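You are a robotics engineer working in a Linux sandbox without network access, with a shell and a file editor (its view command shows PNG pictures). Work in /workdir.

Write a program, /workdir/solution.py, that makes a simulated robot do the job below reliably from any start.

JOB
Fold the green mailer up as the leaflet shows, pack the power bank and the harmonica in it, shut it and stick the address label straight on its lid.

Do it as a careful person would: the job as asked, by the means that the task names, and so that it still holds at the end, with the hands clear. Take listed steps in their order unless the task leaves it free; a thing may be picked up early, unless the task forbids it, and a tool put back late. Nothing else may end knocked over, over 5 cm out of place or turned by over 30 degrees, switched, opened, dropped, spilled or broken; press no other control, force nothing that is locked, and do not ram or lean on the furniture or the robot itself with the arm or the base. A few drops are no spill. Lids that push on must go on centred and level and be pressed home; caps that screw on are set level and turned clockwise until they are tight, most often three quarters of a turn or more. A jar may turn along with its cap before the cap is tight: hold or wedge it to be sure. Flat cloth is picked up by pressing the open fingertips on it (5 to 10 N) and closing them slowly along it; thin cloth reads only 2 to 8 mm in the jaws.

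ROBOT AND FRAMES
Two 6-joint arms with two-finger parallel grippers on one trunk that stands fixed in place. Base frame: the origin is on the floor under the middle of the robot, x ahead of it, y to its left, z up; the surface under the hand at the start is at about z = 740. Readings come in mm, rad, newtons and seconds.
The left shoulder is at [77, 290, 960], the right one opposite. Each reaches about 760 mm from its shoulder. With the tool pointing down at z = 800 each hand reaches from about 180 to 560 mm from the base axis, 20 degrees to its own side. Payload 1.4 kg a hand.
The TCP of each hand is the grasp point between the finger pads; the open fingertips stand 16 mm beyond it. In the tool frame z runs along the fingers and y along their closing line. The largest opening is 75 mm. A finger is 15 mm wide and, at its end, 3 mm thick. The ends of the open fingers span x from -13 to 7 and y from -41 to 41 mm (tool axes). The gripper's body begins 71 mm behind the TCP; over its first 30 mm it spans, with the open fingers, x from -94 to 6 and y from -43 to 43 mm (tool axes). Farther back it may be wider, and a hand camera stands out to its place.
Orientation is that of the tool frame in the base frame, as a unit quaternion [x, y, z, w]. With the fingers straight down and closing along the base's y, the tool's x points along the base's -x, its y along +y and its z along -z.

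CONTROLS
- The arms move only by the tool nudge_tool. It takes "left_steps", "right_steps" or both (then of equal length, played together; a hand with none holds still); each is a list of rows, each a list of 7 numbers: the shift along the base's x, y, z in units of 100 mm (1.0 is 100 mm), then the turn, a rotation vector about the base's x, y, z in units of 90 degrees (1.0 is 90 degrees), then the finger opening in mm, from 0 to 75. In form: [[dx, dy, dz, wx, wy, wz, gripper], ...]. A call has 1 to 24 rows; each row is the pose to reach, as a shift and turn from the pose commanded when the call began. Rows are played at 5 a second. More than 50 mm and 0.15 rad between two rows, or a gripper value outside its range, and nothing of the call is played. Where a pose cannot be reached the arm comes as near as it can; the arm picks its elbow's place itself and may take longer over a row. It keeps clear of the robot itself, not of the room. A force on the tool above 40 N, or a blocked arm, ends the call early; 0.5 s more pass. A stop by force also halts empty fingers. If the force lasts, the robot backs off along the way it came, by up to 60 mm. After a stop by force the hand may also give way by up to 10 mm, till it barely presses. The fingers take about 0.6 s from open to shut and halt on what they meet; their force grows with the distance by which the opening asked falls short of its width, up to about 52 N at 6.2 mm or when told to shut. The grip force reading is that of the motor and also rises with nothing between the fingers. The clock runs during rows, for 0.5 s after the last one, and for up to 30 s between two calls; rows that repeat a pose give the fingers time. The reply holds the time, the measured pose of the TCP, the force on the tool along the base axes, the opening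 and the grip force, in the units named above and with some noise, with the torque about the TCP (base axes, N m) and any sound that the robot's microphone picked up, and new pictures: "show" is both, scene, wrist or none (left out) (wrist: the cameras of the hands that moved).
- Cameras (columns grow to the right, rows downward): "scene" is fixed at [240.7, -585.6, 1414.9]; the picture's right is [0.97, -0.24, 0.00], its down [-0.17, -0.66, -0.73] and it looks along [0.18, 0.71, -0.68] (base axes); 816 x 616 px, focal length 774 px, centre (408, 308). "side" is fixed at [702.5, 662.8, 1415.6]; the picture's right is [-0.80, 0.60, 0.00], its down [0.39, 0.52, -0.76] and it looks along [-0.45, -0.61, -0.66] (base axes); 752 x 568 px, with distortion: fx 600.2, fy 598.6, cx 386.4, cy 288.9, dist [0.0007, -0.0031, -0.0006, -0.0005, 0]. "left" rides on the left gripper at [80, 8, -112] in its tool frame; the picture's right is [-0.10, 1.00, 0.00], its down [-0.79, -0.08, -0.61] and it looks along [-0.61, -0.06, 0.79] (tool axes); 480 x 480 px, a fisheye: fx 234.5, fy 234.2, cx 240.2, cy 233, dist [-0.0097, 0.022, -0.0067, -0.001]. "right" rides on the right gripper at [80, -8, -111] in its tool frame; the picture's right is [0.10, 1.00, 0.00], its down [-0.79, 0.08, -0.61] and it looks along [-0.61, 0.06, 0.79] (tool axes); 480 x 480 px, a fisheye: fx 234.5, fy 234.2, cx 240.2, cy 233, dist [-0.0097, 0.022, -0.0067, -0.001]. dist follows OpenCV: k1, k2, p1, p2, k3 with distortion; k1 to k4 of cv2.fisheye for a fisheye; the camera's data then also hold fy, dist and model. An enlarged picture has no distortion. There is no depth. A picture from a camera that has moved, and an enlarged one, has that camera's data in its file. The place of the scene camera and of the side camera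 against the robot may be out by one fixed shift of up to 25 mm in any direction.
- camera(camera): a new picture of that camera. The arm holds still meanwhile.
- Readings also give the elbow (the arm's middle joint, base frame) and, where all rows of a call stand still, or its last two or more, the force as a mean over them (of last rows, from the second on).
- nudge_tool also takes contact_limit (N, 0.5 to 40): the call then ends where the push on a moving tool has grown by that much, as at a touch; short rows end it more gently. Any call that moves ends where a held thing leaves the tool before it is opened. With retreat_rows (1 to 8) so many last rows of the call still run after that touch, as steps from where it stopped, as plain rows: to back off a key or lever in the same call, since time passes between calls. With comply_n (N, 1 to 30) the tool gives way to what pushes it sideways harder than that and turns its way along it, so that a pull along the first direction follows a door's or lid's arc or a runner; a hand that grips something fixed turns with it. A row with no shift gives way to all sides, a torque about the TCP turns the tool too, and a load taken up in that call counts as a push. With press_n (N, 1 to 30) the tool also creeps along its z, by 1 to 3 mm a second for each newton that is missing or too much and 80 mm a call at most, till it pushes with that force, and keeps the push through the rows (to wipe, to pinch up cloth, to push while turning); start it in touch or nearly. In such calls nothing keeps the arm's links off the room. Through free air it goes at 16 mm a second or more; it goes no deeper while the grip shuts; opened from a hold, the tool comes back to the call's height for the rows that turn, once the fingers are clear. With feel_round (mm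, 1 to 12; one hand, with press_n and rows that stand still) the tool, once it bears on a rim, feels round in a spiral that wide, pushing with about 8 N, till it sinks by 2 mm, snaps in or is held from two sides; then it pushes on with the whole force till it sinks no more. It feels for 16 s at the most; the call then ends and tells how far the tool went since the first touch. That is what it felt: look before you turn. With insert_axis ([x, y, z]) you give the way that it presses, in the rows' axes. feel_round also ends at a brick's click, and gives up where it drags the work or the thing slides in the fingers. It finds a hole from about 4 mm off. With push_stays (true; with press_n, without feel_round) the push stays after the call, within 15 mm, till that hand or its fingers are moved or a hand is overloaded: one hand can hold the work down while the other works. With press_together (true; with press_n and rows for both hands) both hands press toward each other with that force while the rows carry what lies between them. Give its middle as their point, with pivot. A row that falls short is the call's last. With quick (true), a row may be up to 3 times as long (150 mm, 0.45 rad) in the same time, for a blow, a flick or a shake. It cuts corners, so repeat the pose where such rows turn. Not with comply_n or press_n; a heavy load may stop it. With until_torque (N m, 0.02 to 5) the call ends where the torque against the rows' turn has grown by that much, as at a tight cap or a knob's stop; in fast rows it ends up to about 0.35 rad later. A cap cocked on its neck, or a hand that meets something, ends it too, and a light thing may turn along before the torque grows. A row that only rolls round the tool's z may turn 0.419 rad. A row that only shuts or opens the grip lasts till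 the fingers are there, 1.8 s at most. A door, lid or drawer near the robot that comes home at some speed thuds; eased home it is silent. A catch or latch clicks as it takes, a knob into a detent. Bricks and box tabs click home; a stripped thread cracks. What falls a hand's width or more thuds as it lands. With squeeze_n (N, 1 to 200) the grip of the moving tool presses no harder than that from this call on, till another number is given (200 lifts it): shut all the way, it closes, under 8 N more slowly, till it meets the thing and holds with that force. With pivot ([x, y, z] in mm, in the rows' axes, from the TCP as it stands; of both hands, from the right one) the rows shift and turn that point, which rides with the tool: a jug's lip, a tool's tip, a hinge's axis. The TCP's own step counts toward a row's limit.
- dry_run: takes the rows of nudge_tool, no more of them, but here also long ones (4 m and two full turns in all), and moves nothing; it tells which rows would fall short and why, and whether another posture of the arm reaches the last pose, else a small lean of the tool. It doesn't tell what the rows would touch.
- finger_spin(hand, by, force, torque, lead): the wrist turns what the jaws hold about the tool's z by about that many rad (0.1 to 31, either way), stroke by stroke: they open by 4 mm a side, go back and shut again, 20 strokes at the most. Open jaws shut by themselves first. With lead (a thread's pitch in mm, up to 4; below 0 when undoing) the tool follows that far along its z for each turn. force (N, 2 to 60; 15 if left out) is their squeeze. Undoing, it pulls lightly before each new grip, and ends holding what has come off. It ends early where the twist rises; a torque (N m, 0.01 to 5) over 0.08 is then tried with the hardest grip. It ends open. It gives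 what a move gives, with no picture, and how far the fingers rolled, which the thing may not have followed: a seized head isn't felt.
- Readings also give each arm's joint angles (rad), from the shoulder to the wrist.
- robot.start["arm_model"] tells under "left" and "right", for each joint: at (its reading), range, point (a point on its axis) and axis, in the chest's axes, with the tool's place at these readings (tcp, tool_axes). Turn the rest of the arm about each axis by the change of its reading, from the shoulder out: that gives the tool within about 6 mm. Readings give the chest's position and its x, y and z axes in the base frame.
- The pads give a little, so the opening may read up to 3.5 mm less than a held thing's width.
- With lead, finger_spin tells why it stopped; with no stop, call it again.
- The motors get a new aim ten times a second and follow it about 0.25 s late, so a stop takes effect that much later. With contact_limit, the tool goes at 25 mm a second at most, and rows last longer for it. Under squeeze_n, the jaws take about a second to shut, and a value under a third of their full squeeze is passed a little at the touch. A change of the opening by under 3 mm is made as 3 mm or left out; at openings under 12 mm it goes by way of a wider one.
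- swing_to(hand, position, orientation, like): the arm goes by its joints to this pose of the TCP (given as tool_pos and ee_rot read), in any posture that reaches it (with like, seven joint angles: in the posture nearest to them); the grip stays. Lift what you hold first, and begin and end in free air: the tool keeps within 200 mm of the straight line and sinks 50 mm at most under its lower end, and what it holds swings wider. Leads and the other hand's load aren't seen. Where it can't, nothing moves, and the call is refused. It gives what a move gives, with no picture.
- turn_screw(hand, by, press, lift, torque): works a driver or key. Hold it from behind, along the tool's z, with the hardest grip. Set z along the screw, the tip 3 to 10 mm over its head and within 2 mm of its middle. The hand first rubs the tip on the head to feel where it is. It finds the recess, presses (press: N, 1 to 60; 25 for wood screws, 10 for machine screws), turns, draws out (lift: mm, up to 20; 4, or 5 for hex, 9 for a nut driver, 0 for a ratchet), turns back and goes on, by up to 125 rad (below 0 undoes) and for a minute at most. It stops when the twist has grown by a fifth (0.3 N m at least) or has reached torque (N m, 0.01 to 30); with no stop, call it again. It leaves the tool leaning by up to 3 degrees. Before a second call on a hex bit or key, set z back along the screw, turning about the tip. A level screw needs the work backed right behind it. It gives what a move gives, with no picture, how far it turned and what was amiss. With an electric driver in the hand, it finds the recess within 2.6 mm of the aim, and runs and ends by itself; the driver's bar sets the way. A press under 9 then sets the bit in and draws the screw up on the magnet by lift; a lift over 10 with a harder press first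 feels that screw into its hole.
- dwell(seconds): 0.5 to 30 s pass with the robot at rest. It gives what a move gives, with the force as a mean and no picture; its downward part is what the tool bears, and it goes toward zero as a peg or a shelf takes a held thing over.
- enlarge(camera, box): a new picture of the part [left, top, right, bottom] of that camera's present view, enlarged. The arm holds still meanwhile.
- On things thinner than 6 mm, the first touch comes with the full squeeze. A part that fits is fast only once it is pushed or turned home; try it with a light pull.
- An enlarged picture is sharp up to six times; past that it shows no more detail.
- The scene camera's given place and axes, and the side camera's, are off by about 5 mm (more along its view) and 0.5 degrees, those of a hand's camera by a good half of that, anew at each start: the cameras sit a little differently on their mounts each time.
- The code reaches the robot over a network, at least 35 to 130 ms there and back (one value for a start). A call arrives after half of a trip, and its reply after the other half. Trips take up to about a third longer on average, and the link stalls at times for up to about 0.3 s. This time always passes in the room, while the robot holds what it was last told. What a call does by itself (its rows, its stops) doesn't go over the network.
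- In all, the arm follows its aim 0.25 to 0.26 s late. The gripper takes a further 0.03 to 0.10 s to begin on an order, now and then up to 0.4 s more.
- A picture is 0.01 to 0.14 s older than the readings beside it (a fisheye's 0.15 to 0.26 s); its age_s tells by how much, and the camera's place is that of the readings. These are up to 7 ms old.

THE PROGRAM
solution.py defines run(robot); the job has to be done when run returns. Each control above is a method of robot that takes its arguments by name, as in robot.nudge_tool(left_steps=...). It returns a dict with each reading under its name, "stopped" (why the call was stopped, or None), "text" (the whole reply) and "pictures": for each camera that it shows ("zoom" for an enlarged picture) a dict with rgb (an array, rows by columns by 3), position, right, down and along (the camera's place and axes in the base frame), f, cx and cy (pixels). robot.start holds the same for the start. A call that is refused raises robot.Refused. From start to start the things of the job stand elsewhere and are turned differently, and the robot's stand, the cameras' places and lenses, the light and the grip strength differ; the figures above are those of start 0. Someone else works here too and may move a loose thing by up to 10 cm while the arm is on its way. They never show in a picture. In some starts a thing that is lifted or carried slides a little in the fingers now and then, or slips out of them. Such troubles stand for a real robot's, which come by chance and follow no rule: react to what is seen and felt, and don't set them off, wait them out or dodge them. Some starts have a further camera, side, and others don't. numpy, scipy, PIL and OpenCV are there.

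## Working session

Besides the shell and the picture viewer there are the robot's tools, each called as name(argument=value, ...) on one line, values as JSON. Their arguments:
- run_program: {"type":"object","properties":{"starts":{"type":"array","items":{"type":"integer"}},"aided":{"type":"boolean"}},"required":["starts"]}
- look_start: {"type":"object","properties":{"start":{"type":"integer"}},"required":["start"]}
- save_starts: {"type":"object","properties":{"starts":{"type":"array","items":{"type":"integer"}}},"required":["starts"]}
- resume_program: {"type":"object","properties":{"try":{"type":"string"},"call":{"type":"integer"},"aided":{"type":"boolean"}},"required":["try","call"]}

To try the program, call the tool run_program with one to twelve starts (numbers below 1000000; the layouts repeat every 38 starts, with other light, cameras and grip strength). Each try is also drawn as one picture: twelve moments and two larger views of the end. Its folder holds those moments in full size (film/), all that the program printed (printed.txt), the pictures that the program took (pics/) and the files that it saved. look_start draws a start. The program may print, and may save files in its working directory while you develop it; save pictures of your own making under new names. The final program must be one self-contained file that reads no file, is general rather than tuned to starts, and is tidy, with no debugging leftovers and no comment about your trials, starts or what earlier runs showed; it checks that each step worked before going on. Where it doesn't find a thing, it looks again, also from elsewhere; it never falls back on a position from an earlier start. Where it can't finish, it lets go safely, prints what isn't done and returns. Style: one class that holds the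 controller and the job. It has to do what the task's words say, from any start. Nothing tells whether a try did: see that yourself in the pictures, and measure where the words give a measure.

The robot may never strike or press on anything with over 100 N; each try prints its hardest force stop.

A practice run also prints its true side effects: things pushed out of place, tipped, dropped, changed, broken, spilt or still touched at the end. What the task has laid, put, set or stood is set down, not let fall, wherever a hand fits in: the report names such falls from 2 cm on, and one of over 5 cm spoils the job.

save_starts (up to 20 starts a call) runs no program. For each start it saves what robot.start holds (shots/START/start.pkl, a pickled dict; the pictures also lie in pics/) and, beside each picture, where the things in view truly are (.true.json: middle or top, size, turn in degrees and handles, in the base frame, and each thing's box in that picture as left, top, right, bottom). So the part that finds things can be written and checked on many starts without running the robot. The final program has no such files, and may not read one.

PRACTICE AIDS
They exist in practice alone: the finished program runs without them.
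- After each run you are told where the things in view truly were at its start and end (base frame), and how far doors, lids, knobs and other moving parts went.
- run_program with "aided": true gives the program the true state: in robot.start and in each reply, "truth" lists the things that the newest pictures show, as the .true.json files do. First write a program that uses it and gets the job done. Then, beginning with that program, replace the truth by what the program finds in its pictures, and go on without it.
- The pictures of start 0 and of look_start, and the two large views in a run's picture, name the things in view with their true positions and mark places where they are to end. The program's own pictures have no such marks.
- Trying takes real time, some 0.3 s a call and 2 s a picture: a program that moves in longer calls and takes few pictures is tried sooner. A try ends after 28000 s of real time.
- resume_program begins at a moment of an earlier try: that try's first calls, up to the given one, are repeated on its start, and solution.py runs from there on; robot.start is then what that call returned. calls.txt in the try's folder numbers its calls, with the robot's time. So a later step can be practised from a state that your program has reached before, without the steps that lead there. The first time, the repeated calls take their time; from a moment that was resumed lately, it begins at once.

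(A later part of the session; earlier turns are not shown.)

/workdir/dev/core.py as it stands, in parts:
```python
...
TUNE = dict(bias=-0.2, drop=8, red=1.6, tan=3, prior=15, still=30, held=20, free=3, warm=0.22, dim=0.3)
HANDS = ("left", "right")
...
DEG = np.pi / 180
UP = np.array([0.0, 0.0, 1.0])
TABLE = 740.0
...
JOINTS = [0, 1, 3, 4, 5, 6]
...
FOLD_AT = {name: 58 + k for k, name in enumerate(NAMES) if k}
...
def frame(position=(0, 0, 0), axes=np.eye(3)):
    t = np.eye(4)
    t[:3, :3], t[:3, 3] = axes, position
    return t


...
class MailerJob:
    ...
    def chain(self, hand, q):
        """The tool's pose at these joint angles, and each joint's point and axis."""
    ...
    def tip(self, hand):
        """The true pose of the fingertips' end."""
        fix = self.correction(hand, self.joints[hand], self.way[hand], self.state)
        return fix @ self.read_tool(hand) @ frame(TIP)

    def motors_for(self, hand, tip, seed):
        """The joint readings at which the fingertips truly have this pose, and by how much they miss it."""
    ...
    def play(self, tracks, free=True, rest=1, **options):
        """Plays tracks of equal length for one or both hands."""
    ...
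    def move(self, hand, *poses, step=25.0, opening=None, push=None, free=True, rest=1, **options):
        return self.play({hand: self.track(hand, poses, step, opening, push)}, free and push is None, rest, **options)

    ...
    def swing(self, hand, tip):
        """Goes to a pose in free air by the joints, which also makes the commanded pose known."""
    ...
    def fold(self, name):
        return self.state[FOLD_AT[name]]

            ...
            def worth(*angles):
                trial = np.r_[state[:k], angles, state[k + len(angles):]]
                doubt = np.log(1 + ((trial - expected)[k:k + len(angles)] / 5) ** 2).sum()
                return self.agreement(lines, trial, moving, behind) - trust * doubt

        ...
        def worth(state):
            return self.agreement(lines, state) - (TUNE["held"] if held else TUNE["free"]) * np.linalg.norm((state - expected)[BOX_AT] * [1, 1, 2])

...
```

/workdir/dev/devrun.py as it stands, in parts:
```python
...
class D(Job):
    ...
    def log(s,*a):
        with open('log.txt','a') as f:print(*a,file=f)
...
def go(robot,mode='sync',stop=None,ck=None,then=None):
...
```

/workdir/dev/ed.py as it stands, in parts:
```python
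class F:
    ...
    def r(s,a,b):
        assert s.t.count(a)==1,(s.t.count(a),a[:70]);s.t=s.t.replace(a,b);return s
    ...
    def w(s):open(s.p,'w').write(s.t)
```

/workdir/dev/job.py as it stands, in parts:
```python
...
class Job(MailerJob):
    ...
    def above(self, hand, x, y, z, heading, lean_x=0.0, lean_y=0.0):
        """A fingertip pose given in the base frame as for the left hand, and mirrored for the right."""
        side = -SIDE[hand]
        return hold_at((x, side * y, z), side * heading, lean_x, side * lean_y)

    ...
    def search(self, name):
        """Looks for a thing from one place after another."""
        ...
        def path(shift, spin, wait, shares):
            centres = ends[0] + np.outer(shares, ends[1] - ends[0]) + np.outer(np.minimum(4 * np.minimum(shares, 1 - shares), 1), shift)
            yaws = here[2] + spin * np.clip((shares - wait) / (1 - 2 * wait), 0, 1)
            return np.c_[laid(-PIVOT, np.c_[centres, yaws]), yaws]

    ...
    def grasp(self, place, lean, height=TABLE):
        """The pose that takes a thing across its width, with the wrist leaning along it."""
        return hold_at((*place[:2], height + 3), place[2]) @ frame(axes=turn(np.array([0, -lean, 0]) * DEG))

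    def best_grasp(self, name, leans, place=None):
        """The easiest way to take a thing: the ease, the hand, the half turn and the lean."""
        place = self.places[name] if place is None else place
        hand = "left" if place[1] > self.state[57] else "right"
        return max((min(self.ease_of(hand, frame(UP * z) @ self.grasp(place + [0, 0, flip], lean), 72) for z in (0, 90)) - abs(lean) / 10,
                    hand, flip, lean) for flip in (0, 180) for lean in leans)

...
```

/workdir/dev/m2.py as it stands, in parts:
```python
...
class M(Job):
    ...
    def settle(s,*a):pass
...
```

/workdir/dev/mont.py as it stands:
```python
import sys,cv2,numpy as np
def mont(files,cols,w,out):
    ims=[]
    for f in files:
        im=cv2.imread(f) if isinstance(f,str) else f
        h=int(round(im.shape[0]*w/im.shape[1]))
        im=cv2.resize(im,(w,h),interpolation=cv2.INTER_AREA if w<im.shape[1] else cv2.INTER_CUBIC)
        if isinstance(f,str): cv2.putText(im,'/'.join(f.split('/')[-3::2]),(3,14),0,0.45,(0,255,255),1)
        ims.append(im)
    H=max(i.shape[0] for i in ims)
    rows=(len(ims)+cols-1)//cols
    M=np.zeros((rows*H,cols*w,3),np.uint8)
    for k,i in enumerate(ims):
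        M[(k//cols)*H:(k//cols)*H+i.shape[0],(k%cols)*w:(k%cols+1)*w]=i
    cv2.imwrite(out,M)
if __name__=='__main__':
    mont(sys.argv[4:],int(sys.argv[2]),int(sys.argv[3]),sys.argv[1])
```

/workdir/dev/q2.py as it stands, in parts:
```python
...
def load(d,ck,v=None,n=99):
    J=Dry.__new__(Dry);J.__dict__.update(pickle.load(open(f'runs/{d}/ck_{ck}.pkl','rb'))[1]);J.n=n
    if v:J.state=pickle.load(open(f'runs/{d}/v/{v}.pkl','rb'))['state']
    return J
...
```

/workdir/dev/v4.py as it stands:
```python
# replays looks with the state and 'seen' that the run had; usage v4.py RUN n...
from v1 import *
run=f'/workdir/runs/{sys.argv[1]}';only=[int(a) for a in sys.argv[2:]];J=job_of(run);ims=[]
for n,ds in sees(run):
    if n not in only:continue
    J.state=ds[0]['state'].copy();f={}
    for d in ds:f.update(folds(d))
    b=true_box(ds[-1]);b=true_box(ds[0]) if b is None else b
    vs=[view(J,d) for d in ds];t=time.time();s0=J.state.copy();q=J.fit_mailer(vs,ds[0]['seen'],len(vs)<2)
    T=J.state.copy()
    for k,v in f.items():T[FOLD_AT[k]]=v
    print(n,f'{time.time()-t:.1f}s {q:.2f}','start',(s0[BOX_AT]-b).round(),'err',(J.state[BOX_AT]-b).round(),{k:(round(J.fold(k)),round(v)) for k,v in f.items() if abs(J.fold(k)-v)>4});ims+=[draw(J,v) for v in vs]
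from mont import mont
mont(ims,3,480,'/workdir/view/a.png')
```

```bash
cd /workdir/dev; export OMP_NUM_THREADS=1 OPENBLAS_NUM_THREADS=1; python v4.py 067_start149 425 463; cp ../view/a.png ../view/b.png; python v4.py 067_start126 409 447; cat v1.py v2.py
```

```text
import sys,glob,re,time,core
from job import *
from devtools import *
from devrun import true_box,brief
def sees(run):
    """[(n,[look dicts])]"""
    out=[];L=open(run+'/log.txt').read().split('\n')
    for l in L:
        m=re.match(r'#(\d+) see',l)
        if not m:continue
        n=int(m[1]);d=pickle.load(open(f'{run}/v/{n}.pkl','rb'));ds=[d]
        if d['holder'][0] is None:ds.insert(0,pickle.load(open(f'{run}/v/{n-1}.pkl','rb')))
        out.append((n,ds))
    return out
def job_of(run):
    class Rb: start=None;Refused=Exception
    return restore(Job,Rb,sorted(glob.glob(run+'/ck_*.pkl'))[0])
def view(J,d):
    h=d['hand'];J.joints[h]=d['joints'];J.way[h]=d['way'];J.grip[h]=d['grip'];J.joints[OTHER[h]],J.grip[OTHER[h]]=d['other']
    J.read_tool=lambda h:J.chain(h,d['joints'])[0]
    return J.view_of(h,dict(d['lens'],rgb=d['rgb']))
def draw(J,v,state=None,zoom=2):
    cam=J.camera_pose(v,J.state);px=np.indices((480,480))[::-1].reshape(2,-1).T
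    im=(255*(v['rgb'][:,:,::-1]/255.)**0.6).astype(np.uint8);im[v['masked']]//=2
    im=cv2.resize(im,None,fx=zoom,fy=zoom,interpolation=cv2.INTER_CUBIC)
    fr=J.panel_frames(J.state if state is None else state);P,_,_,o=J.edge_points(fr,cam[:3,3]);d=P-cam[:3,3]
    n,_=cast(fr,NAMES,cam[:3,3],np.float32(unit(d).T));vis=n*(np.linalg.norm(d,axis=1)-3)<1
    u=(project(v['lens'],apply(inverse(cam),P))+.5)*zoom
    for p in u[vis]:cv2.circle(im,(int(p[0]),int(p[1])),1,(0,0,255),-1)
    if 'edges' in v:
        for p in (v['edges'][0]+.5)*zoom:cv2.circle(im,(int(p[0]),int(p[1])),1,(255,255,0),-1)
    c=np.clip(((u.min(0)+u.max(0))/2).astype(int),140*zoom,340*zoom)
    return im[c[1]-140*zoom:c[1]+140*zoom,c[0]-140*zoom:c[0]+140*zoom]
def test(run,only=None,chain=True):
    J=job_of(run);S=sees(run);before=S[0][1][0]['state'].copy();ims=[];E=[];last=None
    for n,ds in S:
        st=ds[0]['state'].copy();f={}
        for d in ds:f.update(folds(d))
        b=true_box(ds[-1]);b=true_box(ds[0]) if b is None else b
        after=st.copy()
        for k,v in f.items():after[FOLD_AT[k]]=v
        if only is None or n in only:
            J.state=st.copy();J.spread=ds[0]['spread'].copy();b0=before.copy()
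            if chain and last is not None and only is None:
                same=abs(st-before)<1e-6;same[:59]=False;J.state[same]=last[same];b0[59:]=last[59:]
            vs=[view(J,d) for d in ds];t=time.time();q=J.fit_mailer(vs,b0,len(vs)<2);c=J.counts;t=time.time()-t;last=J.state.copy()
            e=np.r_[(J.state[BOX_AT]-b)[:2],wrapped(J.state[58]-b[2])] if b is not None else np.full(3,np.nan)
            bad={k.replace('right ','R').replace('left ','L').replace(' ',''):(round(J.fold(k)),round(v)) for k,v in f.items() if abs(J.fold(k)-v)>4}
            E.append((n,''.join(d['hand'][0] for d in ds),ds[0]['step'][:22],c,e,bad,q))
            if only:ims+=[draw(J,v) for v in vs]
        before=after
    return E,ims
if __name__=='__main__':
    run=f'/workdir/runs/{sys.argv[1]}';only=[int(a) for a in sys.argv[2:]] or None
    E,ims=test(run,only)
    for n,h,step,c,e,bad,t in E:print(n,h,step,c,e,str(bad).replace("'","").replace(' ',''),f'{t:.2f}')
    if ims:
        from mont import mont
        mont(ims,3,560,'/workdir/view/a.png')
from v1 import *
import core
from multiprocessing import Pool
def one(a):
    run,t=a;core.TUNE.update(t);E,_=test('/workdir/runs/'+run)
    e=np.array([x[4] for x in E]);e=e[np.isfinite(e).all(1)];m=np.median(e,0)
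    big=[(x[0],k,v) for x in E for k,v in x[5].items() if abs(v[0]-v[1])>10]
    seen={};[seen.setdefault(k,(n,k,v)) for n,k,v in big]
    return f"{run[9:]} med {m} rms {np.sqrt(((e-m)**2).mean(0))} max {abs(e-m).max(0)} pts {np.mean([c for x in E for c in x[3]]):.0f} q {min(x[6] for x in E):.2f} bad4 {sum(len(x[5]) for x in E)} big {len(big)} {list(seen.values())}".replace("'","")
if __name__=='__main__':
    runs=sys.argv[1].split(',')
    with Pool(2) as p:
        for t in sys.argv[2:]:
            print(t);print('\n'.join(p.map(one,[(r if '_' in r else '063_start'+r,eval(f'dict({t})')) for r in runs])))Traceback (most recent call last):
  File "/workdir/dev/v4.py", line 4, in <module>
    for n,ds in sees(run):
                ~~~~^^^^^
  File "/workdir/dev/v1.py", line 11, in sees
    n=int(m[1]);d=pickle.load(open(f'{run}/v/{n}.pkl','rb'));ds=[d]
                              ~~~~^^^^^^^^^^^^^^^^^^^^^^^^^
FileNotFoundError: [Errno 2] No such file or directory: '/workdir/runs/067_start149/v/425.pkl'
Traceback (most recent call last):
  File "/workdir/dev/v4.py", line 4, in <module>
    for n,ds in sees(run):
                ~~~~^^^^^
  File "/workdir/dev/v1.py", line 11, in sees
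    n=int(m[1]);d=pickle.load(open(f'{run}/v/{n}.pkl','rb'));ds=[d]
                              ~~~~^^^^^^^^^^^^^^^^^^^^^^^^^
FileNotFoundError: [Errno 2] No such file or directory: '/workdir/runs/067_start126/v/409.pkl'
```

View /workdir/view/b.png

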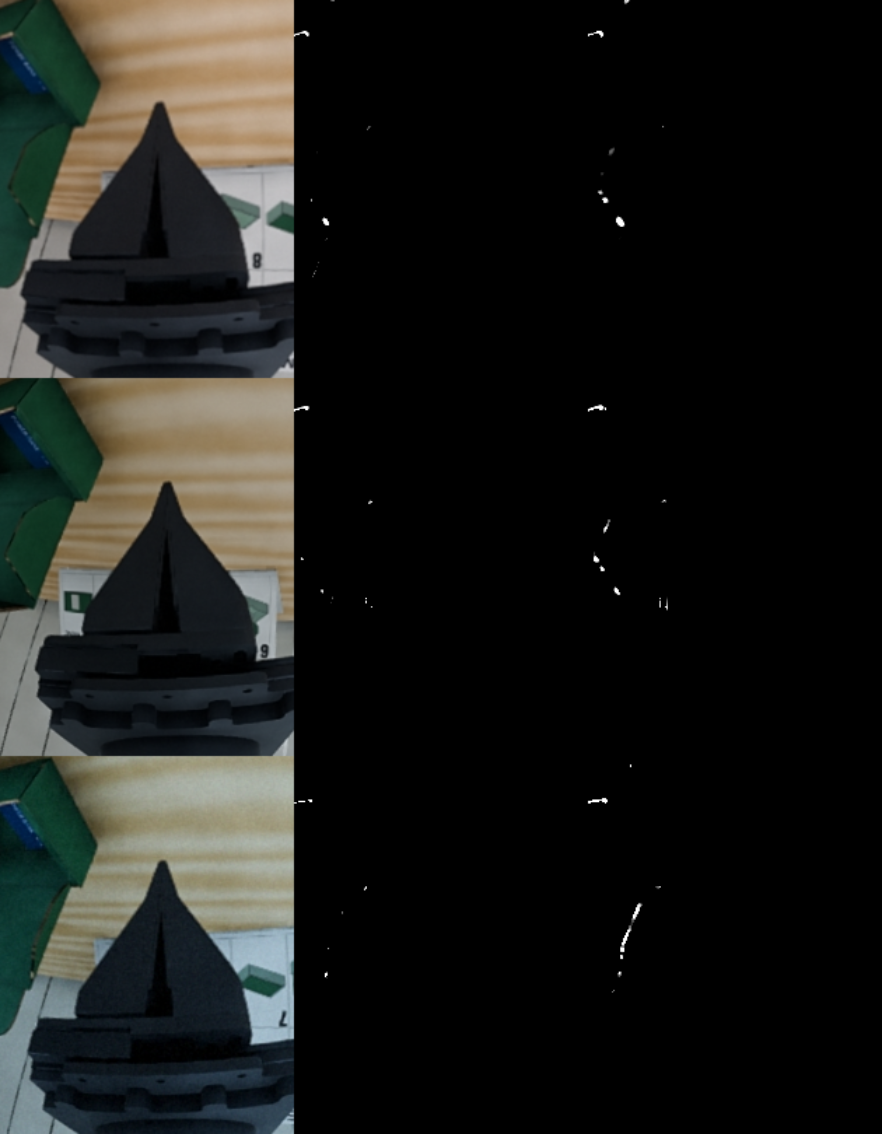

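```bash
cd /workdir/runs/067_start149; ls | head -30 | tr '\n' ' '; echo; ls v | wc -l; ls v | sort -n | tr '\n' ' '; echo; ls pics | wc -l; ls pics | tail -5; df -h /workdir | tail -1; du -sh /workdir/runs
```

```text
calls.txt ck_121.pkl ck_156.pkl ck_169.pkl ck_195.pkl ck_217.pkl ck_252.pkl ck_283.pkl ck_303.pkl ck_336.pkl ck_355.pkl ck_367.pkl ck_381.pkl ck_392.pkl ck_425.pkl ck_463.pkl ck_513.pkl ck_529.pkl ck_564.pkl ck_585.pkl ck_610.pkl ck_635.pkl ck_666.pkl ck_682.pkl ck_701.pkl ck_732.pkl ck_847.pkl film film.png log.txt 
102
4.pkl 6.pkl 9.pkl 11.pkl 14.pkl 16.pkl 19.pkl 21.pkl 24.pkl 26.pkl 35.pkl 38.pkl 40.pkl 49.pkl 69.pkl 70.pkl 86.pkl 87.pkl 91.pkl 93.pkl 95.pkl 97.pkl 99.pkl 101.pkl 103.pkl 105.pkl 107.pkl 109.pkl 111.pkl 113.pkl 115.pkl 117.pkl 120.pkl 121.pkl 127.pkl 156.pkl 169.pkl 174.pkl 175.pkl 194.pkl 195.pkl 200.pkl 217.pkl 222.pkl 223.pkl 231.pkl 252.pkl 257.pkl 258.pkl 265.pkl 283.pkl 303.pkl 309.pkl 310.pkl 318.pkl 336.pkl 355.pkl 367.pkl 381.pkl 392.pkl 422.pkl 424.pkl 460.pkl 462.pkl 498.pkl 504.pkl 505.pkl 513.pkl 529.pkl 557.pkl 563.pkl 564.pkl 566.pkl 568.pkl 584.pkl 585.pkl 587.pkl 590.pkl 609.pkl 610.pkl 619.pkl 635.pkl 641.pkl 642.pkl 650.pkl 666.pkl 682.pkl 688.pkl 689.pkl 700.pkl 701.pkl 731.pkl 732.pkl 755.pkl 756.pkl 776.pkl 777.pkl 779.pkl 781.pkl 843.pkl 846.pkl 847.pkl 
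212
907_right.png
910_left.json
910_left.png
911_right.json
911_right.png
/dev/vda        252G  6.7G   75G   9% /
4.8G	/workdir/runs
```

```bash
cd /workdir/dev; export OMP_NUM_THREADS=1 OPENBLAS_NUM_THREADS=1; python - <<'E'
s=open('v1.py').read()
old=s[s.index("        n=int(m[1]);d=pickle"):s.index("        out.append((n,ds))")]
new="""        n=int(m[1]);c=re.search(r'\\[([\\d, ]+)\\] ERR',l);k=c[1].count(',')+1 if c else 1
        have=sorted(int(os.path.basename(f)[:-4]) for f in glob.glob(run+'/v/*.pkl'));ds=[pickle.load(open(f'{run}/v/{j}.pkl','rb')) for j in [j for j in have if j<=n][-k:]]
        if not c and ds[0]['holder'][0] is None:ds.insert(0,pickle.load(open(f'{run}/v/{n-1}.pkl','rb')))
"""
s=s.replace(old,new).replace("import sys,glob","import os,sys,glob")
open('v1.py','w').write(s)
s=open('v4.py').read().replace("len(vs)<2)","ds[0]['holder'][0] is not None)")
open('v4.py','w').write(s)
E
python v4.py 067_start149 425 463; cp ../view/a.png ../view/b.png; python v4.py 067_start126 409 447
```

```text
425 1.1s 0.95 start [-1.0  1.0  1.0] err [-1.0  2.0  1.0] {'right front ear': (86, 91), 'right wing': (4, -1)}
463 0.8s 0.95 start [-0.0  1.0  1.0] err [-0.0  2.0  1.0] {'right front ear': (86, 91), 'right wing': (4, -1)}
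409 1.1s 0.99 start [-0.0 -6.0 -0.0] err [ 1.0 -6.0  0.0] {'right wing': (4, 0), 'left top': (98, 94)}
447 1.1s 0.98 start [-0.0 -6.0  0.0] err [ 0.0 -5.0  0.0] {'right wing': (4, 0), 'left top': (21, 93)}
```

View /workdir/view/b.png

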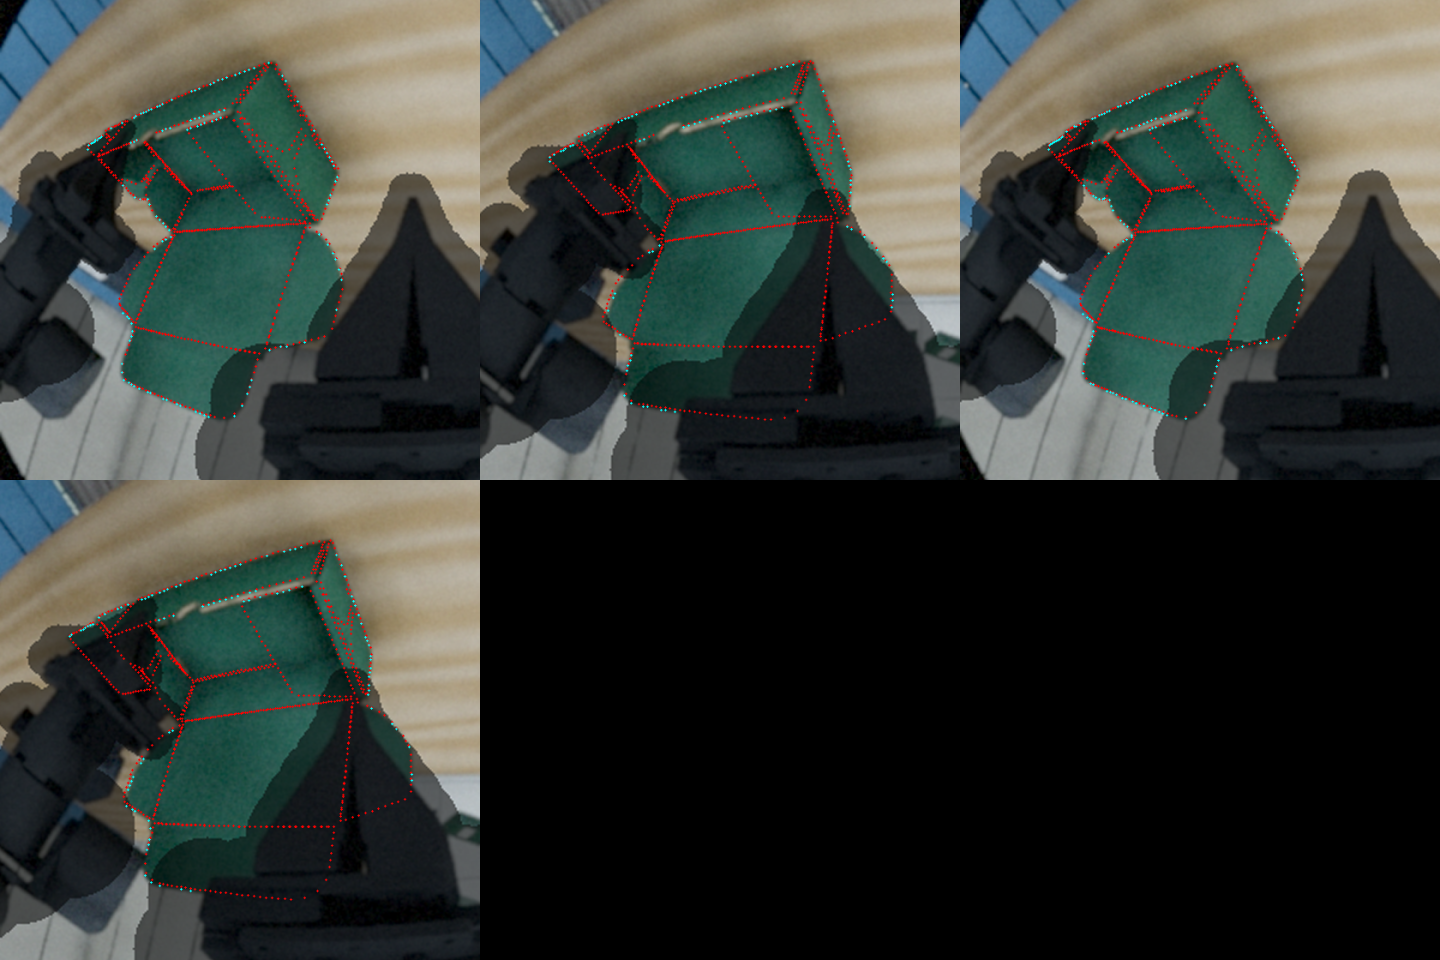

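```bash
cd /workdir/dev; export OMP_NUM_THREADS=1 OPENBLAS_NUM_THREADS=1; cp core.py core_v11.py; cp job.py job_v11.py; cat ed.py; python - <<'E'
from ed import F
F('core.py').r('''            if name.endswith("outer") and trusts[moving[1]] == TUNE["prior"]:
                rolls = itertools.product(range(0, 91, 15), (0, 30, 60, 90), (0, 35, 60, 90))
                state[k:k + 3] = max([state[k:k + 3], *rolls], key=lambda angles: worth(*angles))
''','''            side, _, part = name.partition(" ")
            if part in ("top", "inner") and state[FOLD_AT[f"{side} outer"]] > 75:
                state[k] = 90
                continue
            if part == "outer" and trusts[moving[1]] == TUNE["prior"]:
                rolls = itertools.product(range(0, 61, 15), (0, 30, 60), (0, 35, 60))
                state[k:k + 3] = max([state[k:k + 3], (90, 90, 90), *rolls], key=lambda angles: worth(*angles))
''').w()
F('job.py').r('''        return self.fold(f"{hand} outer") > 75 and self.fold(f"{hand} top") + self.fold(f"{hand} inner") > 140
''','''        """Tells whether a side is rolled in: its outer wall stays upright only then."""
        return self.fold(f"{hand} outer") > 75
''').w()
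E
python v4.py 067_start149 425 463; python v4.py 067_start126 409 447; python v4.py 067_start134 451; grep -n "STEP pack the power" -A44 ../runs/067_start126/log.txt | cut -c1-200
```

```text
class F:
    def __init__(s,p):s.p='/workdir/dev/'+p;s.t=open(s.p).read()
    def r(s,a,b):
        assert s.t.count(a)==1,(s.t.count(a),a[:70]);s.t=s.t.replace(a,b);return s
    def m(s,name,new):
        """replace a whole method"""
        import re
        a=s.t.index(f'    def {name}(');m=re.search(r'\n\n?(    def |    # ----|class |def )',s.t[a+8:]);b=a+8+m.start() if m else len(s.t)-1
        while True:
            m2=re.search(r'\n\n(    def |    # ----|\nclass |\ndef )',s.t[a+8:]);b=a+8+m2.start() if m2 else len(s.t)-1;break
        s.t=s.t[:a]+new.strip('\n')+s.t[b:];return s
    def w(s):open(s.p,'w').write(s.t)
425 0.7s 0.94 start [-1.0  1.0  1.0] err [-0.0  2.0  1.0] {'right front ear': (86, 91), 'right wing': (4, -1), 'left top': (90, 95)}
463 1.0s 0.94 start [-0.0  1.0  1.0] err [-0.0  2.0  1.0] {'right front ear': (86, 91), 'right wing': (4, -1)}
409 0.7s 0.98 start [-0.0 -6.0 -0.0] err [ 1.0 -6.0 -0.0] {'right wing': (4, 0)}
447 0.9s 0.98 start [-0.0 -6.0  0.0] err [ 0.0 -5.0  0.0] {'right wing': (4, 0)}
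451 0.7s 0.97 start [ 6.0 -4.0 -0.0] err [ 6.0 -2.0 -0.0] {'right front ear': (86, 91), 'right top': (14, 0), 'right inner': (-11, 0)}
302:#547 t983 STEP pack the power bank
303-#549 t988 power bank 0.78 [-0.6 -0.7 -0.6 -0.7  0.4  0.3  0.5  0.3] -3.59
304-  sight power bank 2.7 [ 1.3  1.9 -0.0]
305-#552 t991 power bank 0.7 [-0.4 -0.3 -0.3 -0.4  0.3  0.1  0.3  0.0] -3.19
306-  sight power bank 0.7 [ 1.8  1.5 -0.2]
307-#555 gripped 45.5 err [ 1.5  1.5 -3.1] {} box(-5, 0, 0, 0)
308-#562 laid 45.5 err [ 2.0 -4.5 -0.4] {Lwing:-3} box(-5, 0, 0, 0)
309-#570 see [384.4   3.8 -93.4] moved [-0.8  1.3 -0.6] {tuck:2,Lwing:-3} 0.97 [131, 129] ERR [-1.6 -4.2 -0.0] 
310-#570 t1020 STEP pack the harmonica
311-#572 t1025 harmonica 0.37 [-0.3 -0.3 -0.6 -0.1  0.4  0.5  0.4  0.5] -1.82
312-  sight harmonica 3.2 [-2.2  1.7 -0.3]
313-#574 t1028 harmonica 0.12 [-1.0 -0.5 -0.6  0.1  0.3 -0.1  0.2  0.1] -3.06
314-  sight harmonica 0.9 [-1.4  1.4 -0.5]
315-#578 t1032 NOTE ['stopped in row 3 (left hand): the force on the tool passed its limit at 40 N (the readings are from after the stop); the commanded']
316-#578 t1032 TROUBLE a hand met something
317-#592 see [384.1   3.6 -93.3] moved [-0.3 -0.2  0.0] {tuck:2,Lwing:-3} 0.97 [131, 136] ERR [-1.9 -4.4 -0.0] 
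318-#592 t1054 STEP pack the harmonica
319-#594 t1058 harmonica 0.37 [-0.1 -0.3 -0.1 -0.3  0.6  0.5  0.6  0.5] -0.49
320-  sight harmonica 0.8 [-2.2  1.3 -0.5]
321-#596 t1061 harmonica 0.08 [-4.2 -3.1 -0.0  0.0  0.1 -0.4  0.0 -0.4] -0.74
322-  sight harmonica 1.2 [-3.3  0.7 -0.3]
323-#600 t1066 NOTE ['stopped in row 3 (left hand): the force on the tool passed its limit at 40 N (the readings are from after the stop); the commanded']
324-#600 t1066 TROUBLE a hand met something
325-#614 see [384.2   3.7 -93.4] moved [ 0.1  0.1 -0.0] {tuck:2,Lwing:-3} 0.97 [125, 131] ERR [-1.8 -4.3 -0.0] 
326-#614 t1087 STEP pack the harmonica
327-#616 t1092 harmonica 0.36 [-0.2 -0.4 -0.6  0.0  0.4  0.4  0.3  0.5] -1.8
328-  sight harmonica 2.5 [-1.5  1.2  0.2]
329-#618 t1094 harmonica 0.1 [-1.4 -0.6 -0.3 -0.3  0.3  0.5  0.3  0.5] -2.59
330-  sight harmonica 0.7 [-1.2  1.4  0.8]
331-#621 gripped 27.4 err [4.7 7.6 5.4] {} box(-4, 2, 0, 0)
332-#625 laid 27.4 err [ 2.4 -4.4  0.9] {} box(-4, 2, 0, 0)
333-#633 see [385.0   2.3 -92.6] moved [ 0.8 -1.3  0.8] {Lwing:-3} 0.95 [118, 128] ERR [-1.0 -4.7 -0.1] 
334-#633 t1122 STEP fold the left wing
335-#637 taken 2.6 err [-1.5  0.8  0.8] {Lwing:-3} box(-5, 2, 1, 1)
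336-#640 see [385.8   0.4 -92.5] moved [ 0.8 -1.9  0.1] {Lwing:-4} 0.97 [116] ERR [-1.2 -5.6 -0.2] 
337-     -2.71 -13.84 2.5 err [ -0.4 -14.0  -7.9] {Lwing:12,lid:3} box(-6, 1, 0, 0)
338-     13.29 3.4 0.01 err [-0.7  3.8 -1.2] {Lwing:13,lid:4} box(-6, 1, 0, 0)
339-     29.29 4.34 0.62 err [-0.4  5.4 -0.8] {Lwing:20,lid:6} box(-6, 1, 0, 0)
340-     49.0 8.12 1.4 err [4.3 7.5 0.2] {Lwing:34,lid:8} box(-6, 0, 0, 0)
341-     49.0 2.52 2.86 err [1.2 2.5 0.2] {Lwing:42,lid:7} box(-6, 0, 0, 1)
342-     77.0 -3.31 3.32 err [-2.8 -2.6  1.0] {Lwing:87,lid:2} box(-6, 0, 0, 0)
343-     105.0 -4.55 2.72 err [-4.6 -7.0 -0.2] {Lwing:117} box(-6, 0, 0, 0)
344-     133.0 0.66 1.9 err [ 0.7 -2.6 -0.3] {Lwing:138} box(-6, 0, 0, 0)
345-     161.0 -2.13 2.02 err [-2.1 -2.4  1.1] {Lwing:165,lid:-2} box(-6, 1, 0, 0)
346-#651 wing rolled err [-2.1 -2.4  1.1] {Lwing:165,lid:-2} box(-6, 1, 0, 0)
```

```bash
cd /workdir/runs/067_start126; sed -n '1,3p' calls.txt | cut -c1-200; grep -nE "^ *(57[2-9]|60[01]|59[6-9])\b" calls.txt | cut -c1-330; grep -E "harmonica|power bank|feeder|label " log.txt | head -14 | cut -c1-160; grep -E "plan" log.txt | cut -c1-250; cd /workdir/dev; cat q2.py; sed -n '/    def blocks/,/    def track/p' core.py
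```

```text
1 1.3 s swing_to
2 2.4 s swing_to
3 5.2 s nudge_tool
572:572 1025.3 s camera
573:573 1027.5 s nudge_tool
574:574 1027.6 s camera
575:575 1029.3 s nudge_tool
576:576 1030.3 s nudge_tool
577:577 1031.3 s nudge_tool
578:578 1032.4 s nudge_tool
579:579 1033.8 s nudge_tool
596:596 1060.8 s camera
597:597 1062.4 s nudge_tool
598:598 1063.4 s nudge_tool
599:599 1064.4 s nudge_tool
600:600 1065.6 s nudge_tool
601:601 1067.0 s nudge_tool
#22 t48 label 0.87 [ 500.0 -356.0  -90.0]
#22 t48 power bank 0.78 [512.0 296.0  12.0]
#22 t48 harmonica 0.71 [396.0 252.0   0.0]
#24 t57 power bank 0.73 [-0.6 -0.6 -0.6 -0.6  0.6  0.4  0.6  0.4] -3.54
  sight power bank 8.7 [ 0.9 -1.5  0.6]
#26 t59 power bank 0.52 [-0.4 -0.4 -0.4 -0.4  0.5  0.0  0.5  0.0] -4.06
  sight power bank 0.8 [ 1.3 -0.8  0.6]
#31 t67 aside power bank [532.0 400.0  45.0]
#37 t77 power bank 0.74 [-0.4 -0.7 -0.5 -0.6  0.5  0.3  0.5  0.4] -3.17
  sight power bank 1.9 [-0.5 -0.1  0.1]
#40 t83 harmonica 0.37 [-0.1 -0.2 -0.3 -0.0 -0.1  0.2 -0.1  0.3] -1.11
  sight harmonica 3.8 [-3.9 -0.9  0.7]
#42 t85 harmonica 0.19 [ 0.0 -0.1 -0.1  0.1 -0.2  0.0 -0.3  0.1] -0.69
  sight harmonica 1.3 [-4.6  0.1  0.3]
#22 t48 plan left [400.0  10.0 -90.0] [345.0   0.0 -90.0] [395.0   0.0 -90.0] [385.0   0.0 -93.0] [390.0  10.0 -90.0] [np.float64(0.012170712991941269), np.float64(0.1220703125), np.float64(0.0048828125), np.float64(0.6182047193877551), np.float64(0.
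import sys,pickle
sys.path.insert(0,'/workdir/dev')
from devrun import *
class Dry(Job):
    """replays the planning of a step from a checkpoint; arms follow their aims exactly"""
    def tip(s,h):return s.goal[h]
    def settle(s,*a):pass
    def learn_lag(s,h):pass
    def send(s,rows,o):
        for h in rows[0]:
            A=np.array([r[h][0] for r in rows])/DEG;lim=s.model[h]['range']/DEG
            s.aim[h],s.way[h],s.grip[h]=rows[-1][h]
            q=s.motors_for(h,s.last[h],s.aim[h])[0];s.joints[h]=q
            a,b=s.chain(h,s.aim[h])[0],s.chain(h,q)[0]
            print(h[0],len(rows),'at',np.round(s.local(h,s.last[h][:3,3])),'q',np.round(q/DEG),'jump',np.round(abs(np.diff(A,axis=0)).max(initial=0),1),'off',round(np.linalg.norm(a[:3,3]-b[:3,3])),round(angle_between(a,b)/DEG),'gap',[round(block_gaps(k,s.arm_balls(h,q,0))[0].min()) for k in s.blocks(h)])
        s.n-=1
        if s.n==0:raise SystemExit
        return True
    def play(s,t,*a,**k):
        s.last={h:t[h][-1][0] for h in t};return Job.play(s,t,*a,**k)
def load(d,ck,v=None,n=99):
    J=Dry.__new__(Dry);J.__dict__.update(pickle.load(open(f'runs/{d}/ck_{ck}.pkl','rb'))[1]);J.n=n
    if v:J.state=pickle.load(open(f'runs/{d}/v/{v}.pkl','rb'))['state']
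    return J
if __name__=='__main__':
    np.set_printoptions(suppress=True,linewidth=150)
    J=load('066_start86',472);print(J.state[BOX_AT],J.obstacles.keys());J.seat('right')
    J=load('066_start81',459);print(J.state[BOX_AT]);J.seat('right')
    J=load('066_start86',294,309,3);J.ready('left');J.n=3;J.crease_ear('left','back')
    def blocks(self, hand):
        """What a hand has to keep clear of, each with its margin: the robot's own platform and the things seen."""
        return [(self.foot(hand, self.state) @ frame([-40, 0, 700]), np.array([214, 900, 206.0])), *self.obstacles.values()]

    def leaned_clear(self, hand, pose, opening):
        """The pose, leaned about the fingertips as far as it takes to clear the blocks."""
        shape = hand_balls(round(opening))
        shape, blocks = shape[shape[:, 2] < -40], self.blocks(hand)
        for _ in range(16):
            balls = np.c_[apply(pose, shape[:, :3]), shape[:, 3]]
            gaps, away = min((block_gaps(block, balls) for block in blocks), key=lambda result: result[0].min())
            k = gaps.argmin()
            if gaps[k] > -0.5:
                return pose
            lever = np.cross(balls[k, :3] - pose[:3, 3], away[k])
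            pose = frame(pose[:3, 3], turn(unit(lever) * min(-gaps[k] / np.linalg.norm(lever), 1.5 * DEG)) @ pose[:3, :3])
        if gaps[k] < -6:
            raise Unfinished(f"the {hand} hand has no room at {np.round(pose[:3, 3])}")
        return pose

    def call(self, control, **arguments):
        try:
            return self.note(getattr(self.robot, control)(**arguments))
        except self.robot.Refused as refusal:
            raise Unfinished(f"the robot refused a move ({refusal})") from None

    def note(self, reply):
        if "left_tool_pos" in reply:
            self.reply = reply
            for line in reply.get("text", "").split("\n"):
                if line.startswith("heard"):
                    self.clicks += line.count("click")
                    self.trace("SOUND", None, line[7:60])
            for hand in HANDS:
                self.joints[hand] = np.array(reply[f"{hand}_joint angles"])[JOINTS]
        return reply

    def learn_lag(self, hand):
        """Updates how far each joint rests behind its aim, from a move through free air."""
        for j in np.nonzero(abs(self.way[hand]) > 0.99)[0]:
            row = np.array([1, self.way[hand][j]])
            spread = self.lag_spread[hand][j] + np.diag([0.08, 0.04]) ** 2 * FRICTION[j] ** 2
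            gain = spread @ row / (row @ spread @ row + (0.15 * FRICTION[j]) ** 2)
            surprise = self.aim[hand][j] - self.joints[hand][j] - row @ self.lag[hand][j]
            self.lag[hand][j] += gain * np.clip(surprise, -FRICTION[j], FRICTION[j])
            self.lag_spread[hand][j] = spread - np.outer(gain, row @ spread)

    def aims(self, hand, track):
        """The motors' aims and ways along a track of (fingertip pose, opening, push), with friction made up for."""
        q, way, result = self.joints[hand], self.way[hand], []
        limits = self.model[hand]["range"]
        for pose, opening, push in track:
            new, miss = self.motors_for(hand, self.leaned_clear(hand, pose, opening), q)
            if miss > 10:
                raise Unfinished(f"the {hand} hand cannot reach {np.round(pose[:3, 3])}")
            way = np.clip(way + (new - q) / (0.1 * DEG), -1, 1)
            q = new
            aim = q + self.lag[hand][:, 0] + (self.lag[hand][:, 1] + self.state[ARM_AT[hand]][6:12] * DEG) * way
            if push is not None:
                tool, points, axes = self.chain(hand, q)
                levers = np.cross(axes, apply(tool, TIP) - points)
                give = levers @ push / STIFFNESS
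                aim = aim + give / max(np.linalg.norm(give @ np.cross(axes, tool[:3, 3] - points)) / 104, 1)
            result.append((np.clip(aim, limits[:, 0] + 0.01, limits[:, 1] - 0.01), way, opening))
        return result

    def play(self, tracks, free=True, rest=1, **options):
        """Plays tracks of equal length for one or both hands."""
        hands = list(tracks)
        planned = {hand: self.aims(hand, tracks[hand]) for hand in hands}
        rows = self.spaced([dict(zip(hands, row)) for row in zip(*planned.values())])
        rows += rows[-1:] * rest
        for first in range(0, len(rows), 24):
            if not self.send(rows[first:first + 24], options):
                return False
        for hand in hands:
            self.goal[hand] = tracks[hand][-1][0]
            if free:
                self.learn_lag(hand)
        return True

    def spaced(self, rows, longest=42):
        """The rows, with more put in wherever a step would be too long."""
        result, last = [], dict(self.aim)
        for row in rows:
            parts = 1
            for hand in row:
                a, b = self.chain(hand, last[hand])[0], self.chain(hand, row[hand][0])[0]
                parts = max(parts, np.linalg.norm(b[:3, 3] - a[:3, 3]) / longest, angle_between(a, b) / 0.13)
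            for share in np.linspace(0, 1, int(np.ceil(parts)) + 1)[1:]:
                result.append({hand: (last[hand] + share * (row[hand][0] - last[hand]), *row[hand][1:]) for hand in row})
            last = {hand: row[hand][0] for hand in row}
        return result

    def send(self, rows, options):
        steps = {}
        for hand in rows[0]:
            start, steps[f"{hand}_steps"] = self.command[hand], []
            for row in rows:
                pose = self.chain(hand, row[hand][0])[0]
                step = np.r_[(pose[:3, 3] - start[:3, 3]) / 100, turn_of(pose[:3, :3] @ start[:3, :3].T) / (np.pi / 2)]
                steps[f"{hand}_steps"].append([*map(float, step), float(row[hand][2])])
        reply = self.call("nudge_tool", **steps, **options)
        for hand in rows[0]:
            self.aim[hand], self.way[hand], self.grip[hand] = rows[-1][hand]
            self.command[hand] = self.chain(hand, self.aim[hand])[0]
        short = [hand for hand in HANDS if reply["stopped"] or f"{hand} hand out of reach" in reply["text"]]
        if short:
            self.trace("NOTE", None, [line[:130] for line in reply["text"].split("\n") if "row" in line])
        meant = {hand: (self.aim[hand], self.way[hand], self.grip[hand]) for hand in HANDS}
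        for hand in short:
            self.command[hand], self.aim[hand] = self.read_tool(hand), self.joints[hand]
        if "left the tool" in (reply["stopped"] or ""):
            done = min(int(re.search(r"row (\d+)", reply["stopped"])[1]), len(rows) - 1)
            rest = self.spaced([{**meant, **row} for row in rows[done:]], 12)
            return all(self.send(rest[first:first + 24], options) for first in range(0, len(rest), 24))
        for hand in short:
            self.goal[hand] = self.tip(hand)
        if reply["stopped"]:
            raise Unfinished("a hand met something")
        return not short

    def track(self, hand, poses, step, opening=None, push=None):
```

```bash
cd /workdir; export OMP_NUM_THREADS=1 OPENBLAS_NUM_THREADS=1; python - <<'E'
import sys;sys.path.insert(0,'/workdir/dev')
from q2 import *
np.set_printoptions(suppress=True,linewidth=150,precision=1)
J=load('067_start126',570,None,5)
print(J.places,J.best_grasp('harmonica',[32]));print(J.model['left']['range']/DEG)
for n in (572,574,594,596,616,618):
    d=pickle.load(open(f'runs/067_start126/v/{n}.pkl','rb'));print(n,d['joints']/DEG,d['places']['harmonica'])
J.sight=lambda h,n:0;J.rise=0
_,h,flip,lean=J.best_grasp('harmonica',[32])
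for z in (110,45,8,0):
    p=frame(UP*z)@J.grasp(J.places['harmonica']+[0,0,flip],lean);q,m=J.motors_for(h,p,J.joints[h]);print(z,q/DEG,m, p[:3,2])
    tool,points,axes=J.chain(h,q);Jm=np.vstack([np.cross(axes,tool[:3,3]-points).T/1000,axes.T]);print('   sv',np.linalg.svd(Jm)[1].round(3).tolist(), 'N per Nm',np.linalg.norm(np.linalg.inv(Jm.T)[:3],axis=0))
E
cat runs/067_start126/printed.txt | tail -12 | cut -c1-250; ls runs/067_start126/ | tr '\n' ' '; ls runs/067_start126/film
```

```text
{'label': array([ 500.0, -356.0,  -90.0]), 'power bank': array([390.4,  47.3, 177.2]), 'harmonica': array([337.9, 432.0,  44.8])} (np.float64(21.013922464724175), 'left', 180, 32)
[[-148.0  173.0]
 [ -88.0  118.0]
 [   2.0  175.0]
 [ -88.0   88.0]
 [   2.0  178.0]
 [-118.0  118.0]]
572 [-20.9  -5.0 139.8  13.6 104.4  20.0] [337.9 432.0  44.8]
574 [-21.3   6.8 146.8  -5.1 103.7  19.0] [339.8 434.7  44.7]
594 [-20.8  -4.0 138.6  14.5 104.3  19.2] [340.6 434.4  44.5]
596 [-21.2   7.0 146.5  -4.5 103.5  19.4] [339.8 434.3  44.5]
616 [-21.1  -4.5 139.2  14.3 104.1  19.6] [338.7 433.7  44.7]
618 [-21.8   6.4 146.9  -4.8 103.0  18.4] [338.5 436.2  44.2]
110 [-20.6  -5.2 139.7  14.3 104.3  19.9] 0.002860716263903715 [ 0.4  0.4 -0.8]
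   sv [1.842, 1.415, 1.0, 0.187, 0.175, 0.154] N per Nm [4.0 4.7 4.4 5.0 2.1 3.5]
45 [-20.6   6.1 147.2  -4.7 104.2  19.8] 0.00037888793870731805 [ 0.4  0.4 -0.8]
   sv [1.852, 1.416, 1.0, 0.191, 0.169, 0.139] N per Nm [4.0 5.2 4.2 5.6 2.1 3.5]
8 [-20.7  15.1 149.5 -16.1 104.2  19.8] 1.0009149099055603e-05 [ 0.4  0.4 -0.8]
   sv [1.857, 1.417, 1.0, 0.192, 0.169, 0.132] N per Nm [4.0 5.4 4.2 5.8 2.1 3.5]
0 [-20.7  17.2 149.8 -18.6 104.2  19.8] 1.7297552983658397e-05 [ 0.4  0.4 -0.8]
   sv [1.858, 1.417, 1.0, 0.192, 0.169, 0.131] N per Nm [4.0 5.5 4.2 5.8 2.1 3.5]
The mailer is folded, packed, shut and labelled.
calls.txt ck_106.pkl ck_141.pkl ck_154.pkl ck_182.pkl ck_208.pkl ck_239.pkl ck_270.pkl ck_288.pkl ck_320.pkl ck_339.pkl ck_350.pkl ck_365.pkl ck_376.pkl ck_409.pkl ck_447.pkl ck_496.pkl ck_510.pkl ck_547.pkl ck_570.pkl ck_592.pkl ck_614.pkl ck_633.pkl ck_656.pkl ck_689.pkl ck_708.pkl ck_727.pkl ck_758.pkl ck_825.pkl film film.png log.txt pics printed.txt solution.py v 00_0s.png
01_45s.png
02_85s.png
03_143s.png
04_229s.png
05_361s.png
06_499s.png
07_689s.png
08_849s.png
09_1043s.png
10_1220s.png
11_1473s.png
```

```bash
cd /workdir; sed -n '/def restore/,/^def /p;/class Counter/,/^def /p;/def dev(/,/^def /p' dev/devtools.py | head -50; cat > solution.py <<'E'
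import sys
sys.path.insert(0,'/workdir/dev')
import devrun
from job import *
def then(J):
    for h in HANDS:
        J.joints[h]=np.array(J.robot.start[f'{h}_joint angles'])[JOINTS] if hasattr(J.robot,'start') else J.joints[h]
    h='left';J.swing(h,J.above(h,290,340,950,180))
    def show(tag):
        r=J.reply;J.log(tag,'F',r['left_contact_force'],'T',r['left_ft_torque'],'q',np.round(J.joints[h]/DEG,1),'aim-q',np.round((J.aim[h]-J.joints[h])/DEG,1),'err',np.round((J.tip(h)-J.goal[h])[:3,3],1),r['stopped'])
    pose=J.grasp(np.array([339.8,434.5,224.6]),32,TABLE-2)
    for k in range(2):
        J.move(h,frame(UP*110)@pose,opening=60,rest=2);show('110')
        J.move(h,frame(UP*45)@pose,step=11,rest=2);show('45')
        J.move(h,frame(UP*8)@pose,step=12);show('8')
        J.settle(h,2);show('settled')
        try:
            for w in (60,60,36,28):J.play({h:[(pose,w,-UP)]},False,rest=0);show('grip')
        except Unfinished:show('STOP');J.log(J.reply['text'][:900])
def run(robot):devrun.go(robot,'see',ck='/workdir/runs/067_start126/ck_570.pkl',then=then)
E
```

```text
class Counter:
    def __init__(s,robot,n=0): s._r=robot;s.n=n;s.Refused=robot.Refused;s.start=robot.start;s.last=robot.start
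    def __getattr__(s,name):
        f=getattr(s._r,name)
        def g(**k):
            r=f(**k);s.n+=1;s.last=r;return r
        return g
def dev(J,n=0): J.robot=Counter(J.robot,n)
def dev(J,n=0): J.robot=Counter(J.robot,n)
def checkpoint(J,name):
def restore(cls,robot,path):
    n,d=pickle.load(open(path,'rb'));J=cls.__new__(cls);J.__dict__.update(d);J.robot=Counter(robot,n);return J
SHORT={'front wall':'front','back wall':'back','tuck flap':'tuck'}
def folds(reply):
```

run_program(starts=[126], aided=true)

```text
start 126: the program ran to its end; ended at 23 s after 16 calls; force stops 0; side effects: none; picture: runs/068_start126/film.png
truly, at the start (base frame, mm): green mailer middle [398.0, -62.0, 741.0], turned -106.0 degrees; power bank middle [519.0, 297.0, 749.0], turned 15.0 degrees; green mailer inside top [402.0, -63.0, 743.0], turned -106.0 degrees; harmonica middle [402.0, 256.0, 749.0], turned 0.0 degrees; address label middle [498.0, -347.0, 815.0], turned -93.0 degrees; green mailer right outer wall middle [361.0, -189.0, 741.0], turned to -0.0 degrees (shut 90.0, open 0.0); green mailer left front ear middle [350.0, 83.0, 741.0], turned to -0.0 degrees (shut 90.0, open 0.0); green mailer right wall top middle [352.0, -221.0, 741.0], turned to 0.0 degrees (shut 90.0, open 0.0); green mailer right front ear middle [279.0, -159.0, 741.0], turned to -0.0 degrees (shut 90.0, open 0.0); green mailer right inner wall middle [343.0, -251.0, 741.0], turned to 0.0 degrees (shut 90.0, open 0.0); green mailer right back ear middle [446.0, -208.0, 741.0], turned to 0.0 degrees (shut 90.0, open 0.0); green mailer left wall top middle [444.0, 96.0, 741.0], turned to 0.0 degrees (shut 90.0, open 0.0); green mailer left outer wall middle [435.0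, 65.0, 741.0], turned to -0.0 degrees (shut 90.0, open 0.0); green mailer front wall middle [313.0, -38.0, 741.0], turned to 0.0 degrees (shut 90.0, open 0.0); green mailer left inner wall middle [453.0, 127.0, 741.0], turned to 0.0 degrees (shut 90.0, open 0.0); green mailer back wall middle [482.0, -87.0, 741.0], turned to -0.0 degrees (shut 90.0, open 0.0)
truly, at the end (base frame, mm): green mailer middle [398.0, -62.0, 741.0], turned -106.0 degrees; power bank middle [519.0, 297.0, 749.0], turned 15.0 degrees; green mailer inside top [402.0, -63.0, 743.0], turned -106.0 degrees; harmonica middle [402.0, 256.0, 749.0], turned 0.0 degrees; address label middle [498.0, -347.0, 815.0], turned -93.0 degrees; green mailer right outer wall middle [361.0, -189.0, 741.0], turned to -0.0 degrees (shut 90.0, open 0.0); green mailer right wall top middle [352.0, -221.0, 741.0], turned to 0.0 degrees (shut 90.0, open 0.0); green mailer right front ear middle [279.0, -159.0, 741.0], turned to -0.0 degrees (shut 90.0, open 0.0); green mailer right inner wall middle [343.0, -251.0, 741.0], turned to 0.0 degrees (shut 90.0, open 0.0); green mailer right back ear middle [446.0, -208.0, 741.0], turned to 0.0 degrees (shut 90.0, open 0.0); green mailer front wall middle [313.0, -38.0, 741.0], turned to 0.0 degrees (shut 90.0, open 0.0); green mailer back wall middle [482.0, -87.0, 741.0], turned to -0.0 degrees (shut 90.0, open 0.0); green mailer right lid wing middle [535.0, -220.0, 741.0], turned to 0.0 degrees (shut 90.0, open 0.0); green mailer lid middle [565.0, -111.0, 741.0], turned to -0.0 degrees (shut 90.0, open 0.0); label feeder middle [539.0, -349.0, 777.0], turned -93.0 degrees; green mailer left outer wall middle [435.0, 65.0, 741.0], turned to -0.0 degrees (shut 90.0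, open 0.0)
truly, parts that move: green mailer right outer wall turns from 90 (shut) to 0 (open) degrees: -0 at the start, -0 to -0 on the way, -0 at the end; green mailer left front ear turns from 90 (shut) to 0 (open) degrees: -0 at the start, -0 to -0 on the way, -0 at the end; green mailer right wall top turns from 90 (shut) to 0 (open) degrees: 0 at the start, 0 to 0 on the way, 0 at the end; green mailer right front ear turns from 90 (shut) to 0 (open) degrees: -0 at the start, -0 to -0 on the way, -0 at the end; green mailer right inner wall turns from 90 (shut) to 0 (open) degrees: 0 at the start, 0 to 0 on the way, 0 at the end; green mailer right back ear turns from 90 (shut) to 0 (open) degrees: 0 at the start, 0 to 0 on the way, 0 at the end; green mailer left wall top turns from 90 (shut) to 0 (open) degrees: 0 at the start, 0 to 0 on the way, 0 at the end; green mailer left outer wall turns from 90 (shut) to 0 (open) degrees: -0 at the start, -0 to -0 on the way, -0 at the end
```

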